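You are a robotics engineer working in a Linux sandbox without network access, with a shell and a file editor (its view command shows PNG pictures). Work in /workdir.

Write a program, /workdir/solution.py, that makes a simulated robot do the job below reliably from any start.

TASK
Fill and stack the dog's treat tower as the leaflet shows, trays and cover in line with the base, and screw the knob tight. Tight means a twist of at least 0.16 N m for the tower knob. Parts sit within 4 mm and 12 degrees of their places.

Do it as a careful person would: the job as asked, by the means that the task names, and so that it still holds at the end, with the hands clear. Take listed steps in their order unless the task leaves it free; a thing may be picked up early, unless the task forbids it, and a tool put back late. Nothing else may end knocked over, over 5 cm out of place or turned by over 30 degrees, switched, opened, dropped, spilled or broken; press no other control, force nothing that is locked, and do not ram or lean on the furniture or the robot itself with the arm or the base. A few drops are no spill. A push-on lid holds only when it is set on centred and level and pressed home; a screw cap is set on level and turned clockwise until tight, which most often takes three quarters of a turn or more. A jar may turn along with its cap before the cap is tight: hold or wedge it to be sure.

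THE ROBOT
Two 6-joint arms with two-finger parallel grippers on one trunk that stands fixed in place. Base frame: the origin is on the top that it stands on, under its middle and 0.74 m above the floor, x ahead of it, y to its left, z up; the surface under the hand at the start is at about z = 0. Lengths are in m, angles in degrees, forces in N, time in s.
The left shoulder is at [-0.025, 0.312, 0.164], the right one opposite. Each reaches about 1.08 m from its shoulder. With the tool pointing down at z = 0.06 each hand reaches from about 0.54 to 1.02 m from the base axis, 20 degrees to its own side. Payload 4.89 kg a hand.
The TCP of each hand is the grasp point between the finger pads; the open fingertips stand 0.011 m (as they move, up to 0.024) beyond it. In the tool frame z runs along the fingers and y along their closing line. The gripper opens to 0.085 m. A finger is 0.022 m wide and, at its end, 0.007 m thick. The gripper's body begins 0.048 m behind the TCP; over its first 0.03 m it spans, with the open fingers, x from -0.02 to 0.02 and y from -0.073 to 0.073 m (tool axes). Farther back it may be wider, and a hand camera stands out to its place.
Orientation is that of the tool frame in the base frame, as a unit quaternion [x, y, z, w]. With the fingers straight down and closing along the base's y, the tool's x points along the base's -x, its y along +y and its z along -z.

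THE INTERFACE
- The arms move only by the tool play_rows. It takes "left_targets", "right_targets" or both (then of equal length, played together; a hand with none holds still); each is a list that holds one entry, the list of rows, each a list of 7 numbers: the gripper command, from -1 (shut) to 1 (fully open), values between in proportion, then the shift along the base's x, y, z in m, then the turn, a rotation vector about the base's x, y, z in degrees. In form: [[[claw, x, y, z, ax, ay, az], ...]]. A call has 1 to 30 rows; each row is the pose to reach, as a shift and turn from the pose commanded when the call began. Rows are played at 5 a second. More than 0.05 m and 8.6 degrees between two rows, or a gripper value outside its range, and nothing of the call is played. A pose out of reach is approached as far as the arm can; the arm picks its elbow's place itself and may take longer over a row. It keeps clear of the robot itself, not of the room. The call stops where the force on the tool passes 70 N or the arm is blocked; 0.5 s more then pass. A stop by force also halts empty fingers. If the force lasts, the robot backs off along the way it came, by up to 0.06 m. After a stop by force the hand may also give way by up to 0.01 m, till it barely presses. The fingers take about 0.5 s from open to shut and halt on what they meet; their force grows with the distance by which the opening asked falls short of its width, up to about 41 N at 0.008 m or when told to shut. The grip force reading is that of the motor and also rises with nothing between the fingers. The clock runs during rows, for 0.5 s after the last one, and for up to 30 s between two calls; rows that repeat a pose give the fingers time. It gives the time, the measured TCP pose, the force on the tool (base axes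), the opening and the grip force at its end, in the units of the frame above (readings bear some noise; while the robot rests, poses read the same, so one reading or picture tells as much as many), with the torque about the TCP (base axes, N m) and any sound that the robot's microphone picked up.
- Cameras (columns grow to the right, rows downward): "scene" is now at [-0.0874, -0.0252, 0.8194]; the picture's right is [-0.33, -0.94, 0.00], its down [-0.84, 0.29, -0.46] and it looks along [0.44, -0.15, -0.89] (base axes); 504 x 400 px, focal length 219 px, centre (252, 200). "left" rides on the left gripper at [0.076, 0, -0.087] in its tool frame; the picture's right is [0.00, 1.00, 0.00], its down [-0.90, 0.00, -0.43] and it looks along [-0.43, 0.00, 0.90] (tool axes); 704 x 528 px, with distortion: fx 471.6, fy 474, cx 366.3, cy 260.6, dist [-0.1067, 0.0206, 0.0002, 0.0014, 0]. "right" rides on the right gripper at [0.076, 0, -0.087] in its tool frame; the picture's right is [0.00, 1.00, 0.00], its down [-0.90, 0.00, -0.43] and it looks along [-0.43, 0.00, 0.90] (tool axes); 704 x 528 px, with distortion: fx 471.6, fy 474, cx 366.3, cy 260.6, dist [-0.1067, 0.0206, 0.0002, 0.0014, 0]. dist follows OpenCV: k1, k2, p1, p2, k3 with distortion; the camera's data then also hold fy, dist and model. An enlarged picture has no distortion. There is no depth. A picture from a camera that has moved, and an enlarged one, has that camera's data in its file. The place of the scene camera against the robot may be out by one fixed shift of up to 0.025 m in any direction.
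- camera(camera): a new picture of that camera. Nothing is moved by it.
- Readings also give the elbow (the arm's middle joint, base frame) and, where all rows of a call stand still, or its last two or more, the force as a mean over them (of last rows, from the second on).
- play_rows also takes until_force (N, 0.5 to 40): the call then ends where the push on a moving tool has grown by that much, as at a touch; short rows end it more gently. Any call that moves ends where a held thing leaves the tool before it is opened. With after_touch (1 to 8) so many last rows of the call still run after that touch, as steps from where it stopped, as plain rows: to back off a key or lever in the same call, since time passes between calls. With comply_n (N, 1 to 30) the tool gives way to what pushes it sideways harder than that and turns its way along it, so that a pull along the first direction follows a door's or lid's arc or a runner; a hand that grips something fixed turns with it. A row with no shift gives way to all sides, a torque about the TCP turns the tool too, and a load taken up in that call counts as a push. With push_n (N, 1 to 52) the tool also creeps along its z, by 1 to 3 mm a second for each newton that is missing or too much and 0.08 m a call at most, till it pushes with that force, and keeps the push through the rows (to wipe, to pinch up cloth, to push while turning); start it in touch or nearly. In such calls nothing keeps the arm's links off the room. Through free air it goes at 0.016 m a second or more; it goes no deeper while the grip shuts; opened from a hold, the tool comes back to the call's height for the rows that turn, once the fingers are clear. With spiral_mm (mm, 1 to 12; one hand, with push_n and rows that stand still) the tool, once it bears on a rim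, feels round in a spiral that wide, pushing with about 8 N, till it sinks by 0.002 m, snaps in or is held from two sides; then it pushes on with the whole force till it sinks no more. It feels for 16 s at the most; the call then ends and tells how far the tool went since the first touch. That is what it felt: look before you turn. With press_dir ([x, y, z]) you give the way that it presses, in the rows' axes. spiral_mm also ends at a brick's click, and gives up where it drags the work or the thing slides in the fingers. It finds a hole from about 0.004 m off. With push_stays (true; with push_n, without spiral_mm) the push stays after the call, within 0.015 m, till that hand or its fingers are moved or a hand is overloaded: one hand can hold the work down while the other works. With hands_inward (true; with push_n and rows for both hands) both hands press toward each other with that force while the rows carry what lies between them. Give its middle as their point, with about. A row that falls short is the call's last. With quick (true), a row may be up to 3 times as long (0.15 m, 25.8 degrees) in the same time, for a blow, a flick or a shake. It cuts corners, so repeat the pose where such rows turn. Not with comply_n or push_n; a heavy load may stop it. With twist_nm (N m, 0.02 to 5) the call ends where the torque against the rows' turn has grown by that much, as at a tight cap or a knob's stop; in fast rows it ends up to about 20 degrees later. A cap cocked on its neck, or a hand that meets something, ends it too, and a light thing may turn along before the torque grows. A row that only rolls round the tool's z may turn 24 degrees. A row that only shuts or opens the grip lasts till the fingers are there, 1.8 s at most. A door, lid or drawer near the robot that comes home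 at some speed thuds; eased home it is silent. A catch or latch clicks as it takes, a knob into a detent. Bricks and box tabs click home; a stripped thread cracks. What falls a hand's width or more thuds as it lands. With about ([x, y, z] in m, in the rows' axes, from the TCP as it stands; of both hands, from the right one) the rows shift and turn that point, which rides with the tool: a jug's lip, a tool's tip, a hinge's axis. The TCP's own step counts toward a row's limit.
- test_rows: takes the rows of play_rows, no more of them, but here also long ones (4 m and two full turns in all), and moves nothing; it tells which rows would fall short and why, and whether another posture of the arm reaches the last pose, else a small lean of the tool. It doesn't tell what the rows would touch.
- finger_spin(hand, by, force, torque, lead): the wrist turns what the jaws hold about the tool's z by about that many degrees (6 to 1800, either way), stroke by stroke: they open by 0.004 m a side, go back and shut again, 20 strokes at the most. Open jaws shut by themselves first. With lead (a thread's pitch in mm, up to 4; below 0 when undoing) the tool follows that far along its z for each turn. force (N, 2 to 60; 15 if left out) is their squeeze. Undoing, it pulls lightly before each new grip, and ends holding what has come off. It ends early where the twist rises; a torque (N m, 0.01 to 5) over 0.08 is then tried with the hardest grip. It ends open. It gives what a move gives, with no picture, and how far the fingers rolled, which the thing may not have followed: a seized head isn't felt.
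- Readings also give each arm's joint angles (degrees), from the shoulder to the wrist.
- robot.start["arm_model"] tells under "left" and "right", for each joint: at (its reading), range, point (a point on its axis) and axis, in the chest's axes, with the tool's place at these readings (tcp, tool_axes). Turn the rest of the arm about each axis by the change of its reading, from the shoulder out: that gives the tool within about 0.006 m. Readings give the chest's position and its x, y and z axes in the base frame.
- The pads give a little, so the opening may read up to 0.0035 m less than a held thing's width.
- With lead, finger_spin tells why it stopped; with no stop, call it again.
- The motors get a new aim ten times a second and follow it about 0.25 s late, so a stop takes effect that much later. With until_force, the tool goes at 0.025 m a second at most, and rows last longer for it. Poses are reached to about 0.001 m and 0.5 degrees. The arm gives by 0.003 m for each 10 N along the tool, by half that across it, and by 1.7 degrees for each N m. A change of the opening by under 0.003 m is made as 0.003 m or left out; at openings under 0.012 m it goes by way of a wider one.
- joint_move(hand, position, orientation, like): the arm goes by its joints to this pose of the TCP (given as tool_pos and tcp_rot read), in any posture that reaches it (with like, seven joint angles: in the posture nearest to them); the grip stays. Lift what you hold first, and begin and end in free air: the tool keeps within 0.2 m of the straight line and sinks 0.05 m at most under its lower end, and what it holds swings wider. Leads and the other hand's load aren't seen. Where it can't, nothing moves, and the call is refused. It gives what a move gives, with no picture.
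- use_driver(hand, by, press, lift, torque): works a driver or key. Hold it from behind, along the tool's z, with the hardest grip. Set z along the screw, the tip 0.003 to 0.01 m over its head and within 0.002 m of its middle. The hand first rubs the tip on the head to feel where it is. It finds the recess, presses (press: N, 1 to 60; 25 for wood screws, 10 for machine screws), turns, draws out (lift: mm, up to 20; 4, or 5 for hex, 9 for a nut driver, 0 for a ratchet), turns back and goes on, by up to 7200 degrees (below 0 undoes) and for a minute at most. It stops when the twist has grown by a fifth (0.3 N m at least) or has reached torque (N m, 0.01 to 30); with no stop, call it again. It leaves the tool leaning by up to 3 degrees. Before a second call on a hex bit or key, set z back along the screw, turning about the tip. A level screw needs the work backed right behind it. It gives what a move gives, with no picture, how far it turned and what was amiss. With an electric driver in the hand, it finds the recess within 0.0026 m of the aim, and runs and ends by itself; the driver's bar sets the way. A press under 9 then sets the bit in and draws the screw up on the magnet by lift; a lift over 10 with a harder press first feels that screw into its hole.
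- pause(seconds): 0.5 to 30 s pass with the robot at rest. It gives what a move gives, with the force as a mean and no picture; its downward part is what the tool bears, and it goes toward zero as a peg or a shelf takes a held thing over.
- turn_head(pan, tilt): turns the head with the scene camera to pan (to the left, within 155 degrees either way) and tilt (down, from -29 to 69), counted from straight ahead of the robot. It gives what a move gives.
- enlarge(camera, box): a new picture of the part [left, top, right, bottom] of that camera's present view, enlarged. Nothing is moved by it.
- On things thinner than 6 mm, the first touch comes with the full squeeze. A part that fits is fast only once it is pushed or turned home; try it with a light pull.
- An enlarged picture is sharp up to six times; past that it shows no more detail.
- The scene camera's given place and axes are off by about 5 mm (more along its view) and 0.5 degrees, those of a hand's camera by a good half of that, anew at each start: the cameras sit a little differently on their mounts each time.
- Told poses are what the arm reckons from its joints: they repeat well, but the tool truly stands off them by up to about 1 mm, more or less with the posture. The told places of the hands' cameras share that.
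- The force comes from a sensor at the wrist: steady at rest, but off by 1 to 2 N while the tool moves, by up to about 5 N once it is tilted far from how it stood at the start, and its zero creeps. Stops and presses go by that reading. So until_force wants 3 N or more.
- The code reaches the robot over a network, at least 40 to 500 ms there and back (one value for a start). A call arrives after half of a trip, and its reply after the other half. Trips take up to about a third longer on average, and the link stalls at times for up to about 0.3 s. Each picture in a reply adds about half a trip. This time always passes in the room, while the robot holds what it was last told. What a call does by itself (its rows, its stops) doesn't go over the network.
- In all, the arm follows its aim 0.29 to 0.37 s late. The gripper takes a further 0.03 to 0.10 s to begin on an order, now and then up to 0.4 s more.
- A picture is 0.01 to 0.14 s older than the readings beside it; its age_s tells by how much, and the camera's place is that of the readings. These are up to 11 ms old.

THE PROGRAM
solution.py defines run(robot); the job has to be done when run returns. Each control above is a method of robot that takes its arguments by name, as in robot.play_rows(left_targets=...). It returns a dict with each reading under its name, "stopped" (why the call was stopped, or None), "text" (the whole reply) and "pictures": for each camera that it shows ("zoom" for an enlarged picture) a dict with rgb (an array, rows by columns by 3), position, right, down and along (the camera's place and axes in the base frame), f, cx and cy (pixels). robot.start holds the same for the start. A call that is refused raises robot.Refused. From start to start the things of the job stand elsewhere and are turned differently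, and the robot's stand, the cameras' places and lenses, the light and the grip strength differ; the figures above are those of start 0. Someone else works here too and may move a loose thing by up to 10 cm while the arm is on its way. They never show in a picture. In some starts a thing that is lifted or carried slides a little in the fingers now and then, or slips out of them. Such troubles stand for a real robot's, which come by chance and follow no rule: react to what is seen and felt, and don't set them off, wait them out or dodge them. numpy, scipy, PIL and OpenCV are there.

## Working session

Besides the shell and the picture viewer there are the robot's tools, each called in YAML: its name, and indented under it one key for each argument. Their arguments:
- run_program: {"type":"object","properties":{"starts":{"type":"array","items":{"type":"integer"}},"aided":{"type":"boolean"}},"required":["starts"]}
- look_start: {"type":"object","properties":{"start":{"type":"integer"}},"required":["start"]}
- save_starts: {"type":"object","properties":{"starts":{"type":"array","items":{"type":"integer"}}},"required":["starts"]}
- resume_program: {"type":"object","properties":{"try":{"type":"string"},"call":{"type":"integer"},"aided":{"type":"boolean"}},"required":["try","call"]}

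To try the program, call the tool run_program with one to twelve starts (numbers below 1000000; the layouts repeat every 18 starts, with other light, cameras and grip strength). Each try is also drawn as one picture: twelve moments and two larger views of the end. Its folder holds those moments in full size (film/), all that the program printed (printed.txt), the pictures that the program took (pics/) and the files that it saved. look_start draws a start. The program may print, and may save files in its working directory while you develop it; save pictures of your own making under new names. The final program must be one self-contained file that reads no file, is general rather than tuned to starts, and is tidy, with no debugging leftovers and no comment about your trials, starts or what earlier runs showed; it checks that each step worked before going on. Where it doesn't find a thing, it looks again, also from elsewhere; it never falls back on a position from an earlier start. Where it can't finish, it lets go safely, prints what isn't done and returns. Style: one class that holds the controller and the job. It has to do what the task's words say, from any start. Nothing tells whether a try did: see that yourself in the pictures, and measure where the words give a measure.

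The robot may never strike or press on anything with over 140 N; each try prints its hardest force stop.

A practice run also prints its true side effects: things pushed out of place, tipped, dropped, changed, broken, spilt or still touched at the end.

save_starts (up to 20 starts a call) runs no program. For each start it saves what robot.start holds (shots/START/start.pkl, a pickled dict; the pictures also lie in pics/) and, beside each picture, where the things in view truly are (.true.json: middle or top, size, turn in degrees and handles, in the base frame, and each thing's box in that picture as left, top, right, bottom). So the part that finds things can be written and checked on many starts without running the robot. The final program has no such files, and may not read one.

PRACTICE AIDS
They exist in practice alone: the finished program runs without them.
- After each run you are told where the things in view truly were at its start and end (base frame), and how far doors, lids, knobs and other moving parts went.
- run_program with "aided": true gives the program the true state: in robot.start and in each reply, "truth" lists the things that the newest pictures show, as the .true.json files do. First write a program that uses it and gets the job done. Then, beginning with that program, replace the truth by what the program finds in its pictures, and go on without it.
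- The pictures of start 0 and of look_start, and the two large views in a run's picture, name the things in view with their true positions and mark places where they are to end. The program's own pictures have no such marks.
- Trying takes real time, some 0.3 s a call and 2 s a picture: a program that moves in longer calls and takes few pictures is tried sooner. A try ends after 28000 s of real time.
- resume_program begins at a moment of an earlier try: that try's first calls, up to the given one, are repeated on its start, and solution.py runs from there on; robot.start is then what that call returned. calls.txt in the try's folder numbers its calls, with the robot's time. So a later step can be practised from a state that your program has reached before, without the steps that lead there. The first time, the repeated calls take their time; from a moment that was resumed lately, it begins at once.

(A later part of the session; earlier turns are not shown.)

run_program:
  starts: [120,121,122,123,124,125,127,128]
  aided: true

```text
start 120: the program ran to its end; ended at 2382 s after 1020 calls; force stops 0; side effects: none; picture: runs/037_start120/film.png
truly, at the start (base frame, m): tower base middle [0.246, 0.156, 0.077], turned -128.0 degrees; blue swing tray middle [0.399, -0.16, 0.012], turned -90.0 degrees; beige bone treat middle [0.599, -0.267, 0.008], turned 98.0 degrees; beige bone treat middle [0.263, -0.022, 0.008], turned 96.0 degrees; yellow swing tray middle [0.201, 0.461, 0.012], turned 103.0 degrees; red bone treat middle [0.495, -0.265, 0.008], turned -57.0 degrees; red bone treat middle [0.35, -0.318, 0.008], turned 7.0 degrees; purple swing tray middle [0.199, -0.211, 0.012], turned 36.0 degrees; green bone treat middle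 [0.506, -0.013, 0.008], turned 65.0 degrees; green bone treat middle [0.421, 0.011, 0.008], turned 3.0 degrees; teal swing tray middle [0.335, 0.45, 0.012], turned -104.0 degrees; brown bone treat middle [0.563, -0.112, 0.008], turned 69.0 degrees; brown bone treat middle [0.542, -0.192, 0.008], turned 34.0 degrees; orange tower cover middle [0.494, 0.413, 0.006], turned -91.0 degrees; thick washer middle [0.491, 0.144, 0.005], turned -6.0 degrees; tower knob middle [0.323, -0.067, 0.014], turned 163.0 degrees
truly, at the end (base frame, m): tower base middle [0.246, 0.156, 0.077], turned -128.0 degrees; blue swing tray middle [0.246, 0.157, 0.036], turned -128.0 degrees; yellow swing tray middle [0.246, 0.156, 0.059], turned 53.0 degrees; purple swing tray middle [0.246, 0.156, 0.082], turned 53.0 degrees; green bone treat middle [0.506, -0.013, 0.008], turned 65.0 degrees; green bone treat middle [0.421, 0.011, 0.008], turned 3.0 degrees; teal swing tray middle [0.335, 0.45, 0.012], turned -104.0 degrees; brown bone treat middle [0.563, -0.112, 0.008], turned 69.0 degrees; brown bone treat middle [0.542, -0.192, 0.008], turned 34.0 degrees; orange tower cover middle [0.494, 0.413, 0.006], turned -91.0 degrees; thick washer middle [0.491, 0.144, 0.005], turned -6.0 degrees; tower knob middle [0.323, -0.064, 0.014], turned 162.0 degrees
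The tower is filled and stacked, and its knob is tight.

start 121: the program ran to its end; ended at 858 s after 360 calls; force stops 0; side effects: none; picture: runs/037_start121/film.png
truly, at the start (base frame, m): tower base middle [0.316, -0.051, 0.077], turned -97.0 degrees; blue swing tray middle [0.36, -0.34, 0.012], turned -93.0 degrees; beige bone treat middle [0.47, -0.214, 0.008], turned 68.0 degrees; beige bone treat middle [0.443, -0.12, 0.008], turned 24.0 degrees; yellow swing tray middle [0.145, 0.197, 0.012], turned -162.0 degrees; red bone treat middle [0.456, -0.047, 0.008], turned -31.0 degrees; red bone treat middle [0.415, -0.49, 0.008], turned -115.0 degrees; purple swing tray middle [0.116, -0.185, 0.012], turned 117.0 degrees; green bone treat middle [0.46, -0.317, 0.008], turned 96.0 degrees; green bone treat middle [0.53, -0.344, 0.008], turned -177.0 degrees; teal swing tray middle [0.326, 0.337, 0.012], turned 94.0 degrees; brown bone treat middle [0.481, -0.43, 0.008], turned -147.0 degrees; brown bone treat middle [0.62, -0.399, 0.008], turned 115.0 degrees; orange tower cover middle [0.455, 0.204, 0.006], turned 76.0 degrees; thick washer middle [0.487, 0.027, 0.005], turned -153.0 degrees; tower knob middle [0.259, -0.249, 0.014], turned 26.0 degrees
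truly, at the end (base frame, m): tower base middle [0.316, -0.051, 0.077], turned -97.0 degrees; blue swing tray middle [0.315, -0.05, 0.036], turned -97.0 degrees; yellow swing tray middle [0.316, -0.051, 0.059], turned -98.0 degrees; red bone treat middle [0.308, -0.107, 0.059], turned -98.0 degrees; red bone treat middle [0.328, 0.008, 0.059], turned -97.0 degrees; purple swing tray middle [0.316, -0.051, 0.082], turned 83.0 degrees; green bone treat middle [0.46, -0.317, 0.008], turned 96.0 degrees; green bone treat middle [0.53, -0.344, 0.008], turned -177.0 degrees; teal swing tray middle [0.326, 0.337, 0.012], turned 94.0 degrees; brown bone treat middle [0.481, -0.43, 0.008], turned -147.0 degrees; brown bone treat middle [0.62, -0.399, 0.008], turned 115.0 degrees; orange tower cover middle [0.455, 0.204, 0.006], turned 76.0 degrees; thick washer middle [0.487, 0.027, 0.005], turned -153.0 degrees; tower knob middle [0.259, -0.249, 0.014], turned 26.0 degrees
The tower is filled and stacked, and its knob is tight.

start 122: the program ran to its end; ended at 2146 s after 1035 calls; force stops 0; side effects: none; picture: runs/037_start122/film.png
truly, at the start (base frame, m): tower base middle [0.267, -0.051, 0.077], turned -1.0 degrees; blue swing tray middle [0.35, -0.311, 0.012], turned -86.0 degrees; beige bone treat middle [0.456, -0.38, 0.008], turned 158.0 degrees; beige bone treat middle [0.32, 0.055, 0.008], turned 10.0 degrees; yellow swing tray middle [0.135, 0.18, 0.012], turned 131.0 degrees; red bone treat middle [0.468, -0.245, 0.008], turned -98.0 degrees; red bone treat middle [0.469, -0.504, 0.008], turned 167.0 degrees; purple swing tray middle [0.139, -0.254, 0.012], turned 125.0 degrees; green bone treat middle [0.492, -0.322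, 0.008], turned 86.0 degrees; teal swing tray middle [0.307, 0.243, 0.012], turned -76.0 degrees; brown bone treat middle [0.412, -0.164, 0.008], turned 152.0 degrees; brown bone treat middle [0.476, -0.115, 0.008], turned -99.0 degrees; orange tower cover middle [0.599, 0.25, 0.006], turned -56.0 degrees; thick washer middle [0.489, 0.013, 0.005], turned -65.0 degrees; tower knob middle [0.439, 0.095, 0.014], turned 140.0 degrees; leaflet middle [0.678, -0.113, 0.133], turned -86.0 degrees
truly, at the end (base frame, m): tower base middle [0.267, -0.051, 0.077], turned -1.0 degrees; blue swing tray middle [0.268, -0.051, 0.036], turned -1.0 degrees; yellow swing tray middle [0.268, -0.051, 0.059], turned 179.0 degrees; purple swing tray middle [0.268, -0.051, 0.082], turned 179.0 degrees; green bone treat middle [0.28, -0.479, 0.008], turned 96.0 degrees; green bone treat middle [0.492, -0.322, 0.008], turned 86.0 degrees; teal swing tray middle [0.307, 0.243, 0.012], turned -76.0 degrees; brown bone treat middle [0.412, -0.164, 0.008], turned 152.0 degrees; brown bone treat middle [0.476, -0.115, 0.008], turned -99.0 degrees; orange tower cover middle [0.599, 0.25, 0.006], turned -56.0 degrees; thick washer middle [0.489, 0.013, 0.005], turned -65.0 degrees; tower knob middle [0.439, 0.095, 0.014], turned 140.0 degrees
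The tower is filled and stacked, and its knob is tight.

start 123: the program ran to its end; ended at 718 s after 339 calls; force stops 0; side effects: none; picture: runs/037_start123/film.png
truly, at the start (base frame, m): tower base middle [0.199, 0.011, 0.077], turned 177.0 degrees; blue swing tray middle [0.431, -0.317, 0.012], turned -116.0 degrees; beige bone treat middle [0.416, -0.056, 0.008], turned -82.0 degrees; beige bone treat middle [0.403, 0.025, 0.008], turned -45.0 degrees; yellow swing tray middle [0.167, 0.224, 0.012], turned 151.0 degrees; red bone treat middle [0.588, -0.322, 0.008], turned 151.0 degrees; red bone treat middle [0.535, -0.285, 0.008], turned 90.0 degrees; purple swing tray middle [0.251, -0.326, 0.012], turned -83.0 degrees; green bone treat middle [0.527, -0.468, 0.008], turned -108.0 degrees; green bone treat middle [0.503, 0.128, 0.008], turned -179.0 degrees; teal swing tray middle [0.332, 0.263, 0.012], turned -98.0 degrees; brown bone treat middle [0.13, -0.209, 0.008], turned -171.0 degrees; brown bone treat middle [0.236, -0.16, 0.008], turned -89.0 degrees; orange tower cover middle [0.56, 0.247, 0.006], turned -3.0 degrees; thick washer middle [0.51, -0.028, 0.005], turned -4.0 degrees; tower knob middle [0.486, -0.145, 0.014], turned 120.0 degrees
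truly, at the end (base frame, m): tower base middle [0.199, 0.011, 0.077], turned 177.0 degrees; blue swing tray middle [0.199, 0.011, 0.036], turned 177.0 degrees; yellow swing tray middle [0.199, 0.011, 0.059], turned 178.0 degrees; red bone treat middle [0.142, 0.013, 0.059], turned -2.0 degrees; purple swing tray middle [0.2, 0.011, 0.082], turned -2.0 degrees; green bone treat middle [0.527, -0.468, 0.008], turned -108.0 degrees; green bone treat middle [0.503, 0.128, 0.008], turned -179.0 degrees; teal swing tray middle [0.332, 0.263, 0.012], turned -98.0 degrees; brown bone treat middle [0.13, -0.209, 0.008], turned -171.0 degrees; brown bone treat middle [0.236, -0.159, 0.008], turned -89.0 degrees; orange tower cover middle [0.56, 0.247, 0.006], turned -3.0 degrees; thick washer middle [0.51, -0.028, 0.005], turned -4.0 degrees; tower knob middle [0.486, -0.145, 0.014], turned 120.0 degrees
The tower is filled and stacked, and its knob is tight.

start 124: the program ran to its end; ended at 1553 s after 696 calls; force stops 0; side effects: none; picture: runs/037_start124/film.png
truly, at the start (base frame, m): tower base middle [0.209, 0.036, 0.077], turned -70.0 degrees; blue swing tray middle [0.261, -0.425, 0.012], turned -97.0 degrees; beige bone treat middle [0.389, 0.006, 0.008], turned 150.0 degrees; beige bone treat middle [0.487, 0.054, 0.008], turned -126.0 degrees; yellow swing tray middle [0.047, 0.262, 0.012], turned -4.0 degrees; red bone treat middle [0.576, -0.393, 0.008], turned -130.0 degrees; red bone treat middle [0.232, -0.192, 0.008], turned -170.0 degrees; purple swing tray middle [0.095, -0.219, 0.012], turned -76.0 degrees; green bone treat middle [0.458, -0.403, 0.008], turned 73.0 degrees; green bone treat middle [0.348,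 -0.061, 0.008], turned 92.0 degrees; teal swing tray middle [0.277, 0.323, 0.012], turned -71.0 degrees; brown bone treat middle [0.363, -0.3, 0.008], turned -142.0 degrees; brown bone treat middle [0.542, -0.26, 0.008], turned -3.0 degrees; orange tower cover middle [0.441, 0.243, 0.006], turned 106.0 degrees; thick washer middle [0.396, 0.092, 0.005], turned -143.0 degrees; tower knob middle [0.421, -0.149, 0.014], turned -58.0 degrees
truly, at the end (base frame, m): tower base middle [0.209, 0.036, 0.077], turned -70.0 degrees; blue swing tray middle [0.209, 0.036, 0.036], turned -70.0 degrees; yellow swing tray middle [0.209, 0.035, 0.059], turned 110.0 degrees; red bone treat middle [0.227, -0.024, 0.069], turned -91.0 degrees; red bone treat middle [0.191, 0.09, 0.059], turned -71.0 degrees; purple swing tray middle [0.095, -0.219, 0.012], turned -76.0 degrees; green bone treat middle [0.458, -0.403, 0.008], turned 73.0 degrees; green bone treat middle [0.348, -0.061, 0.008], turned 92.0 degrees; teal swing tray middle [0.277, 0.323, 0.012], turned -71.0 degrees; brown bone treat middle [0.363, -0.3, 0.008], turned -142.0 degrees; brown bone treat middle [0.542, -0.26, 0.008], turned -3.0 degrees; orange tower cover middle [0.441, 0.243, 0.006], turned 106.0 degrees; thick washer middle [0.396, 0.092, 0.005], turned -143.0 degrees; tower knob middle [0.421, -0.149, 0.014], turned -58.0 degrees; leaflet middle [0.633, 0.031, 0.133], turned -92.0 degrees
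Stopped because no red treat lies where one was seen.
Not done: red treat, purple tray, green treat, green treat, teal tray, brown treat, brown treat, orange cover, white washer, red knob

start 125: the program ran to its end; ended at 712 s after 313 calls; force stops 0; side effects: none; picture: runs/037_start125/film.png
truly, at the start (base frame, m): tower base middle [0.282, 0.071, 0.077], turned -125.0 degrees; blue swing tray middle [0.354, -0.241, 0.012], turned -93.0 degrees; beige bone treat middle [0.437, -0.161, 0.008], turned 180.0 degrees; beige bone treat middle [0.465, -0.103, 0.008], turned -94.0 degrees; yellow swing tray middle [0.193, 0.292, 0.012], turned 8.0 degrees; red bone treat middle [0.451, 0.018, 0.008], turned 107.0 degrees; red bone treat middle [0.094, -0.212, 0.008], turned -67.0 degrees; purple swing tray middle [0.264, -0.217, 0.012], turned -89.0 degrees; green bone treat middle [0.093, -0.136, 0.008], turned -37.0 degrees; green bone treat middle [0.536, -0.103, 0.008], turned 168.0 degrees; teal swing tray middle [0.378, 0.327, 0.012], turned -92.0 degrees; brown bone treat middle [0.564, -0.224, 0.008], turned -5.0 degrees; brown bone treat middle [0.448, 0.191, 0.008], turned -123.0 degrees; orange tower cover middle [0.559, 0.391, 0.006], turned 18.0 degrees; thick washer middle [0.519, 0.184, 0.005], turned -109.0 degrees; tower knob middle [0.444, 0.115, 0.014], turned -115.0 degrees
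truly, at the end (base frame, m): tower base middle [0.282, 0.071, 0.077], turned -125.0 degrees; blue swing tray middle [0.283, 0.07, 0.036], turned -125.0 degrees; beige bone treat middle [0.248, 0.021, 0.036], turned -115.0 degrees; beige bone treat middle [0.319, 0.112, 0.048], turned -166.0 degrees; yellow swing tray middle [0.193, 0.292, 0.012], turned 8.0 degrees; red bone treat middle [0.094, -0.212, 0.008], turned -67.0 degrees; purple swing tray middle [0.264, -0.217, 0.012], turned -89.0 degrees; green bone treat middle [0.093, -0.136, 0.008], turned -37.0 degrees; green bone treat middle [0.536, -0.103, 0.008], turned 168.0 degrees; teal swing tray middle [0.378, 0.327, 0.012], turned -92.0 degrees; brown bone treat middle [0.448, 0.191, 0.008], turned -123.0 degrees; orange tower cover middle [0.559, 0.391, 0.006], turned 18.0 degrees; thick washer middle [0.519, 0.184, 0.005], turned -109.0 degrees; tower knob middle [0.444, 0.115, 0.014], turned -115.0 degrees; leaflet middle [0.687, 0.047, 0.133], turned -87.0 degrees
Stopped because the grey base is nowhere in sight.
Not done: beige treat, yellow tray, red treat, red treat, purple tray, green treat, green treat, teal tray, brown treat, brown treat, orange cover, white washer, red knob

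start 127: the program ran to its end; ended at 1375 s after 628 calls; force stops 0; side effects: none; picture: runs/037_start127/film.png
truly, at the start (base frame, m): tower base middle [0.261, -0.03, 0.077], turned -85.0 degrees; blue swing tray middle [0.305, -0.275, 0.012], turned -88.0 degrees; beige bone treat middle [0.112, -0.07, 0.008], turned -165.0 degrees; beige bone treat middle [0.134, 0.011, 0.008], turned -51.0 degrees; yellow swing tray middle [0.073, 0.228, 0.012], turned -141.0 degrees; red bone treat middle [0.398, -0.304, 0.008], turned -138.0 degrees; red bone treat middle [0.381, -0.389, 0.008], turned 35.0 degrees; purple swing tray middle [0.213, -0.304, 0.012], turned -86.0 degrees; green bone treat middle [0.512, -0.371, 0.008], turned 139.0 degrees; teal swing tray middle [0.267, 0.277, 0.012], turned -86.0 degrees; brown bone treat middle [0.471, -0.166, 0.008], turned 141.0 degrees; brown bone treat middle [0.388, -0.076, 0.008], turned 114.0 degrees; orange tower cover middle [0.519, 0.313, 0.006], turned -16.0 degrees; thick washer middle [0.401, -0.228, 0.005], turned -162.0 degrees; tower knob middle [0.396, 0.054, 0.014], turned -170.0 degrees; leaflet middle [0.609, 0.0, 0.133], turned -90.0 degrees
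truly, at the end (base frame, m): tower base middle [0.261, -0.03, 0.077], turned -85.0 degrees; blue swing tray middle [0.26, -0.03, 0.036], turned -85.0 degrees; beige bone treat middle [0.255, 0.032, 0.045], turned -84.0 degrees; beige bone treat middle [0.265, -0.087, 0.036], turned -86.0 degrees; yellow swing tray middle [0.068, 0.229, 0.012], turned -142.0 degrees; red bone treat middle [0.398, -0.304, 0.008], turned -138.0 degrees; red bone treat middle [0.381, -0.389, 0.008], turned 35.0 degrees; purple swing tray middle [0.213, -0.304, 0.012], turned -86.0 degrees; green bone treat middle [0.268, -0.461, 0.008], turned -131.0 degrees; green bone treat middle [0.512, -0.371, 0.008], turned 139.0 degrees; teal swing tray middle [0.267, 0.277, 0.012], turned -86.0 degrees; brown bone treat middle [0.471, -0.166, 0.008], turned 141.0 degrees; brown bone treat middle [0.388, -0.076, 0.008], turned 114.0 degrees; orange tower cover middle [0.519, 0.313, 0.006], turned -16.0 degrees; thick washer middle [0.401, -0.228, 0.005], turned -162.0 degrees; tower knob middle [0.396, 0.054, 0.014], turned -170.0 degrees
Stopped because the yellow tray didn't seat on the stack.
Not done: yellow tray, red treat, red treat, purple tray, green treat, green treat, teal tray, brown treat, brown treat, orange cover, white washer, red knob

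start 128: the program ran to its end; ended at 1988 s after 880 calls; force stops 0; side effects: none; picture: runs/037_start128/film.png
truly, at the start (base frame, m): tower base middle [0.322, -0.061, 0.077], turned -92.0 degrees; blue swing tray middle [0.349, -0.324, 0.012], turned -84.0 degrees; beige bone treat middle [0.667, -0.289, 0.008], turned 164.0 degrees; beige bone treat middle [0.48, -0.081, 0.008], turned 25.0 degrees; yellow swing tray middle [0.102, 0.201, 0.012], turned -107.0 degrees; red bone treat middle [0.082, -0.184, 0.008], turned 104.0 degrees; red bone treat middle [0.536, -0.239, 0.008], turned 10.0 degrees; purple swing tray middle [0.261, -0.344, 0.012], turned -92.0 degrees; green bone treat middle [0.155, -0.188, 0.008], turned 141.0 degrees; green bone treat middle [0.442, -0.235, 0.008], turned -115.0 degrees; teal swing tray middle [0.317, 0.233, 0.012], turned -107.0 degrees; brown bone treat middle [0.473, -0.168, 0.008], turned -109.0 degrees; orange tower cover middle [0.436, 0.222, 0.006], turned -97.0 degrees; thick washer middle [0.18, 0.014, 0.005], turned 122.0 degrees; tower knob middle [0.488, 0.022, 0.014], turned -149.0 degrees; leaflet middle [0.657, 0.005, 0.133], turned -88.0 degrees
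truly, at the end (base frame, m): tower base middle [0.322, -0.061, 0.077], turned -92.0 degrees; blue swing tray middle [0.323, -0.061, 0.036], turned -92.0 degrees; yellow swing tray middle [0.322, -0.06, 0.059], turned -93.0 degrees; red bone treat middle [0.322, -0.12, 0.059], turned -89.0 degrees; red bone treat middle [0.32, -0.002, 0.071], turned -59.0 degrees; purple swing tray middle [0.261, -0.344, 0.012], turned -92.0 degrees; green bone treat middle [0.155, -0.188, 0.008], turned 141.0 degrees; green bone treat middle [0.442, -0.235, 0.008], turned -115.0 degrees; teal swing tray middle [0.317, 0.233, 0.012], turned -107.0 degrees; brown bone treat middle [0.473, -0.168, 0.008], turned -109.0 degrees; brown bone treat middle [0.396, -0.534, 0.008], turned 62.0 degrees; orange tower cover middle [0.436, 0.222, 0.006], turned -97.0 degrees; thick washer middle [0.18, 0.014, 0.005], turned 122.0 degrees; tower knob middle [0.488, 0.022, 0.014], turned -149.0 degrees; leaflet middle [0.658, 0.005, 0.133], turned -88.0 degrees
Stopped because no red treat lies where one was seen.
Not done: red treat, purple tray, green treat, green treat, teal tray, brown treat, brown treat, orange cover, white washer, red knob
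```

```bash
cd /workdir && ls && wc -l src/*.py && diff -r src src_036
```

```text
__pycache__
b1.py
build.sh
by.py
c1.py
c2.py
c3.py
cal1.py
cal2.py
cal3.py
chk.py
col1.py
col2.py
colours.pkl
d1.py
d2.py
dd.py
devlib.py
e.py
ed.py
exp1.py
exp2.py
exp3.py
exp4.py
exp5.py
f1.py
f2.py
final.py
final_034.py
geo.py
h1.py
h2.py
h3.py
harness.py
k1.py
k2.py
k3.py
k4.py
k5.py
lf.py
lg.sh
list_truth.py
m1.py
mkfinal.py
mont.py
p1.py
p2.py
p3.py
p4.py
p5.py
pc1.py
pics
pm.py
ps.py
q.py
q1.py
r1.py
r2.py
resume.txt
runs
rv.py
s1.py
s2.py
s3.py
sh1.py
shots
sl.py
slips.py
solution.py
src
src_021
src_023
src_028
src_029
src_030
src_031
src_036
st85.pkl
start0
t1.py
t2.py
t3.py
t4.py
tl.py
tower.py
truth.py
vt.py
  159 src/0_head.py
  211 src/1_arm.py
  102 src/2_move.py
  252 src/3_see.py
  238 src/4_find.py
  329 src/5_handle.py
  185 src/6_job.py
 1476 total
diff -r src/0_head.py src_036/0_head.py
83d82
< PERCHED = (0.003, 0.003, 0.002, 0.02, 0.05, 0.1)
diff -r src/5_handle.py src_036/5_handle.py
55,56c55
<                     ease = 100 * room + 200 * min(room - 0.004, 0) + 50 * gap
<                     takes.append((ease, part.pose @ turn, self.to_polar(hand, tools[-1]), gap))
---
>                     takes.append((100 * room + 50 * gap, part.pose @ turn, self.to_polar(hand, tools[-1]), gap))
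259c258
<         if seen is None or not self.seated(tray, seen):
---
>         if seen is None or not self.in_line(tray, seen):
diff -r src/6_job.py src_036/6_job.py
27,37d26
<     def in_pocket(self, view, colour, place, blockers):
<         """A treat's pose in its pocket: flat, or with one end up on the rim if that fits clearly better; or None."""
<         flat = self.spot(view, "treat", colour, place, 0.01, blockers)
<         if flat is None:
<             return None
<         tilts = (self.pose(x=-end * x, z=0.0098, pitch=26 * end) for end in (-1, 1) for x in (0, 0.004))
<         fits = [self.fit([view], "treat", flat, 0.002, LYING, blockers)]
<         fits += [self.fit([view], "treat", place @ tilt, 0.003, PERCHED, blockers) for tilt in tilts]
<         best = max(filter(None, fits), key=lambda fit: fit.score + 0.08 * (fit is fits[0]), default=None)
<         return best and best.pose
< 
46,47d34
<         elif step.kind == "treat":
<             seen = self.in_pocket(view, step.colour, place, blockers)
57,61c44,45
<     def seated(self, step, seen):
<         """Whether a placed part lies as it should: a treat flat, and a tray or the cover in line with the base."""
<         if step.kind in ("tray", "cover"):
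<             return abs(self.wrap(self.yaw(seen) - self.yaw(self.base), SYMMETRY[step.kind])) < 3
<         return seen[2, 2] > 0.98
---
>     def in_line(self, step, seen):
>         return step.kind == "treat" or abs(self.wrap(self.yaw(seen) - self.yaw(self.base), SYMMETRY[step.kind])) < 3
109c93
<         if seen is None or not self.seated(step, seen):
---
>         if seen is None or not (step.kind == "knob" or self.in_line(step, seen)):
129c113
<         elif not self.seated(step, seen):
---
>         elif step.kind != "knob" and not self.in_line(step, seen):
```

```bash
cd /workdir && cat exp5.py && python3 chk.py 037; cat lg.sh
```

```text
import sys; sys.path.insert(0,'/workdir')
import harness
from harness import *
real=TreatTower.drop_in
def drop_in(T,place,tray):
    S=int(os.getcwd().split('start')[-1]); st=T.todo[0]
    if not hasattr(T,'xr'): T.xr=np.random.default_rng(S)
    if getattr(st,'spoilt',0): return real(T,place,tray)
    st.spoilt=1; r=T.xr
    off=T.pose(r.choice([-1,1])*r.uniform(.006,.011),0,0) if r.uniform()<.6 else T.pose(r.uniform(-.008,.008),r.uniform(-.01,.01),0,r.choice([-1,1])*r.uniform(15,60))
    T.line_up(place,POCKET_DEPTH+0.012)
    tool=T.raised(place@off,POCKET_DEPTH+0.004)@np.linalg.inv(T.held.pose)
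    if T.room_in(T.hand,T.raised(tool,.004),T.held.width+.014)<-0.002 and T.clearance(T.hand,tool[None],T.held.width+.014,boxes=T.tower_boxes()[2:])<0.003: T.note('SKIP'); return real(T,place,tray)
    T.slide(T.hand,tool); T.grip(T.hand,T.width(T.hand)+.006); T.look(T.hand)
    c=place[:3,3]; t=min([t for t in T.robot.truth if 'treat' in t['name']],key=lambda t:np.linalg.norm(c-t['centre']))
    T.note('SPOILT',off[:2,3]*1e3,T.yaw(off),'->',T.apply(np.linalg.inv(place),[t['centre']])[0]*1e3,T.wrap(t['yaw']-T.yaw(place),180),'tilt',t['tilt'])
harness.Dev.drop_in=drop_in
def build(T):
    while T.todo[0].colour!='green':
        step=T.todo[0]
        if step.kind=='tray': T.height=step.place[2,3]+SIZE['tray'][2]
        T.persist(lambda again:T.do(step,again)); T.todo.pop(0)
    T.todo=[]
harness.Dev.build=build
037_start120 treats 4 max mm 3.2 deg 2 twist []
      119 256s c57 TROUBLE the beige treat is not in its place 43.20 [194.   98.9 223.3]
      164 367s c94 TROUBLE the beige treat didn't lie flat on the table 53.60 [140.9 -10.   90.2]
      236 523s c137 TROUBLE the beige treat is not in its place 43.20 [284.1 207.7 222.6]
      274 615s c179 TROUBLE no beige treat lies where one was seen 48.40 [272.8 190.7  95.2]
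      293 650s c182 TROUBLE the left hand didn't get there (the held thing left the tool) 0.00 [233.4 446.5 108.4]
      336 743s c209 TROUBLE the yellow tray didn't seat on the stack 45.20 [283.3 204.4  88.6]
      394 885s c239 TROUBLE the yellow tray didn't seat on the stack 45.20 [210.4 110.9  85.5]
      445 1011s c275 TROUBLE the yellow tray didn't seat on the stack 45.20 [209.5 110.   82.8]
      520 1193s c316 TROUBLE the red treat is not in its place 43.20 [196.4  91.2 222.8]
      566 1309s c357 TROUBLE the red treat didn't lie flat on the table 53.60 [144.   -9.9  90.1]
      641 1476s c403 TROUBLE the red treat is not in its place 43.20 [284.6 208.1 222.7]
      681 1576s c449 TROUBLE no red treat lies where one was seen 48.40 [270.9 190.9  96.6]
      722 1678s c496 TROUBLE no red treat lies where one was seen 70.50 [348.5 199.5 138.4]
      747 1727s c499 TROUBLE the purple tray didn't seat on the stack 45.20 [278.6 199.9 112.9]
      798 1851s c532 TROUBLE the purple tray didn't seat on the stack 45.20 [278.5 198.7 113.2]
      852 1986s c567 TROUBLE the purple tray didn't seat on the stack 45.20 [281.1 200.5 113.7]
      895 2088s c600 TROUBLE the right hand didn't get there (the held thing left the tool) 0.00 [322.2 -39.6 140.1]
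      926 2164s c635 TROUBLE no purple tray lies where one was seen 69.30 [ 233.1 -149.3  137.8]
      969 2265s c669 TROUBLE the purple tray didn't lie flat on the table 85.30 [ 275.5 -100.1   90.6]
037_start121 treats 4 max mm 4.2 deg 8 twist []
      168 385s c64 TROUBLE no red treat lies where one was seen 48.00 [ 409.3 -501.6   52.1]
      222 518s c109 TROUBLE the red treat is not in its place 42.80 [ 304.8 -130.2  223.4]
      267 638s c156 TROUBLE the red treat didn't lie flat on the table 54.00 [ 375.4 -235.3   89.6]
037_start122 treats 4 max mm 3.6 deg 1 twist []
      107 213s c57 TROUBLE no beige treat lies where one was seen 48.40 [ 440.1 -373.6   52. ]
      160 320s c96 TROUBLE the beige treat is not in its place 42.40 [218.2 -55.1 223.2]
      205 421s c135 TROUBLE the beige treat didn't lie flat on the table 74.80 [ 305.1 -264.9   90.3]
      276 549s c179 TROUBLE the beige treat is not in its place 42.40 [349.3 -51.6 222.9]
      301 590s c182 TROUBLE the yellow tray didn't seat on the stack 45.10 [323.3 -51.   89.9]
      353 700s c213 TROUBLE the yellow tray didn't seat on the stack 45.10 [326.7 -50.6  89.1]
      402 806s c245 TROUBLE the yellow tray didn't seat on the stack 45.10 [323.5 -51.8  88.9]
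      454 920s c280 TROUBLE the yellow tray didn't seat on the stack 45.10 [322.9 -50.9  89.5]
      505 1041s c316 TROUBLE the yellow tray didn't seat on the stack 45.10 [325.8 -52.6  88.4]
      555 1156s c354 TROUBLE the yellow tray didn't seat on the stack 45.10 [328.5 -51.7  87.8]
      656 1348s c389 TROUBLE no purple tray lies where one was seen 69.60 [ 103.6 -205.5   26.8]
      706 1449s c423 TROUBLE the purple tray didn't seat on the stack 45.10 [211.7 -49.1 113.4]
      760 1560s c458 TROUBLE the purple tray didn't seat on the stack 45.10 [212.2 -50.3 113.9]
      813 1674s c492 TROUBLE the purple tray didn't seat on the stack 45.10 [211.6 -49.3 112.5]
      867 1790s c525 TROUBLE the purple tray didn't seat on the stack 45.10 [208.5 -49.7 110.8]
      919 1899s c559 TROUBLE the purple tray didn't seat on the stack 45.10 [206.2 -49.7 110.9]
      974 2012s c593 TROUBLE the purple tray didn't seat on the stack 45.10 [207.3 -51.  102.2]
037_start123 treats 4 max mm 3.7 deg 4 twist []
      199 395s c65 TROUBLE the red treat is not in its place 42.50 [274.    7.4 223.3]
      233 478s c113 TROUBLE no hand can take the red treat to its place 85.30 [ 582.9 -320.5  269.9]
      307 650s c165 TROUBLE the red treat didn't go into its pocket 22.80 [268.9   7.2 110.1]
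037_start124 treats 4 max mm 11.1 deg 41 twist []
      94 202s c55 TROUBLE the blue tray didn't seat on the stack 45.20 [189.1  93.9  56.6]
      196 411s c89 TROUBLE the beige treat is not in its place 42.40 [241.1 -33.5 223. ]
      241 519s c132 TROUBLE the beige treat didn't lie flat on the table 72.40 [ 318.4 -156.2   90.1]
      334 719s c179 TROUBLE the red treat is not in its place 42.40 [187.3  97.2 223.4]
      348 743s c184 TROUBLE no red treat lies where one was seen 48.40 [193.6  81.1  93.9]
      413 876s c194 TROUBLE the red treat is not in its place 42.40 [221.1 -36.8 223.1]
      456 979s c244 TROUBLE no red treat lies where one was seen 48.40 [ 352.2 -307.5   51.8]
      494 1072s c292 TROUBLE no red treat lies where one was seen 48.40 [ 351.4 -308.3   51.5]
      533 1171s c340 TROUBLE no red treat lies where one was seen 48.40 [ 354.8 -306.2   51.4]
      571 1255s c379 TROUBLE no red treat lies where one was seen 48.40 [ 371.3 -292.1   50.2]
      612 1350s c421 TROUBLE no red treat lies where one was seen 48.40 [ 352.  -307.3   51.7]
      653 1455s c465 TROUBLE no red treat lies where one was seen 48.40 [ 352.2 -308.5   51.9]
      693 1549s c510 TROUBLE no red treat lies where one was seen 48.40 [ 373.6 -292.    52. ]
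037_start125 treats 2 max mm 13.5 deg 41 twist []
      141 305s c61 TROUBLE the beige treat is not in its place 42.90 [333.  115.4 223.5]
      183 398s c98 TROUBLE no beige treat lies where one was seen 48.40 [456.8 203.9 141.5]
      228 506s c140 TROUBLE no beige treat lies where one was seen 48.40 [439.  176.7 140.2]
      265 598s c179 TROUBLE no beige upright treat lies where one was seen 70.40 [421.5 297.7  72.4]
      302 697s c216 TROUBLE the beige upright treat is not where it was seen 70.00 [420.3 309.5  73.1]
      305 702s c216 TROUBLE the grey base is nowhere in sight 84.00 [420.5 309.8  90. ]
      308 706s c217 TROUBLE the grey base is nowhere in sight 84.00 [420.6 309.7  89.9]
      311 710s c217 TROUBLE the grey base is nowhere in sight 84.00 [420.5 309.5  90.7]
037_start127 treats 2 max mm 9.9 deg 25 twist []
      120 234s c59 TROUBLE the beige treat is not in its place 42.80 [253.   53.2 222.6]
      151 286s c62 TROUBLE the beige treat is not in its place 42.80 [ 250.7 -101.9  223.4]
      195 379s c99 TROUBLE the beige treat didn't lie flat on the table 74.40 [ 314.4 -240.    90. ]
      267 528s c143 TROUBLE the yellow tray didn't seat on the stack 45.30 [267.  -88.3  81.3]
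      320 655s c177 TROUBLE the yellow tray didn't seat on the stack 45.30 [266.1 -88.6  79.8]
      372 775s c209 TROUBLE the yellow tray didn't seat on the stack 45.30 [265.7 -87.9  79.7]
      424 898s c243 TROUBLE the yellow tray didn't seat on the stack 45.30 [266.1 -86.4  79.7]
      467 998s c278 TROUBLE the yellow tray didn't come up 0.00 [ 21.7 189.2  70.7]
      515 1110s c316 TROUBLE the yellow tray didn't seat on the stack 45.30 [266.4 -89.2  79.2]
      569 1233s c348 TROUBLE the yellow tray didn't seat on the stack 45.30 [266.6 -89.8  79.9]
      621 1354s c379 TROUBLE the yellow tray didn't seat on the stack 45.30 [265.8 -86.4  79.7]
037_start128 treats 4 max mm 13.0 deg 40 twist []
      163 318s c62 TROUBLE the yellow tray didn't seat on the stack 45.20 [ 319.6 -118.5   86.6]
      212 423s c93 TROUBLE the yellow tray didn't seat on the stack 45.20 [ 318.5 -116.1   87.8]
      261 534s c126 TROUBLE the yellow tray didn't seat on the stack 45.20 [ 319.4 -118.6   87.7]
      312 644s c159 TROUBLE the yellow tray didn't seat on the stack 44.90 [320.6 -68.   94. ]
      365 762s c191 TROUBLE the yellow tray didn't seat on the stack 45.20 [326.   -4.5  89.9]
      461 953s c230 TROUBLE the red treat is not in its place 42.40 [311.3   6.9 223.1]
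      497 1040s c278 TROUBLE no red treat lies where one was seen 48.40 [ 477.7 -154.5  141.6]
      603 1316s c342 TROUBLE the red treat is nowhere in sight 85.20 [195.6 534.9 270.2]
      642 1404s c383 TROUBLE no red treat lies where one was seen 48.40 [ 475.5 -155.8   51.7]
      684 1500s c428 TROUBLE no red treat lies where one was seen 48.40 [ 475.8 -155.    30.1]
      731 1610s c477 TROUBLE no red treat lies where one was seen 48.40 [ 466.7 -180.2  140.5]
      838 1892s c539 TROUBLE the red treat is nowhere in sight 85.20 [195.2 529.9 270.2]
      877 1985s c585 TROUBLE no red treat lies where one was seen 48.40 [ 477.4 -152.6   51.2]
for d in /workdir/runs/$1*; do echo "== $d"; grep -E "${2:-TROUBLE|calib|scene|Error|Trouble}" $d/log.txt | cut -c1-${3:-170}; tail -1 $d/log.txt | cut -c1-120; done
```

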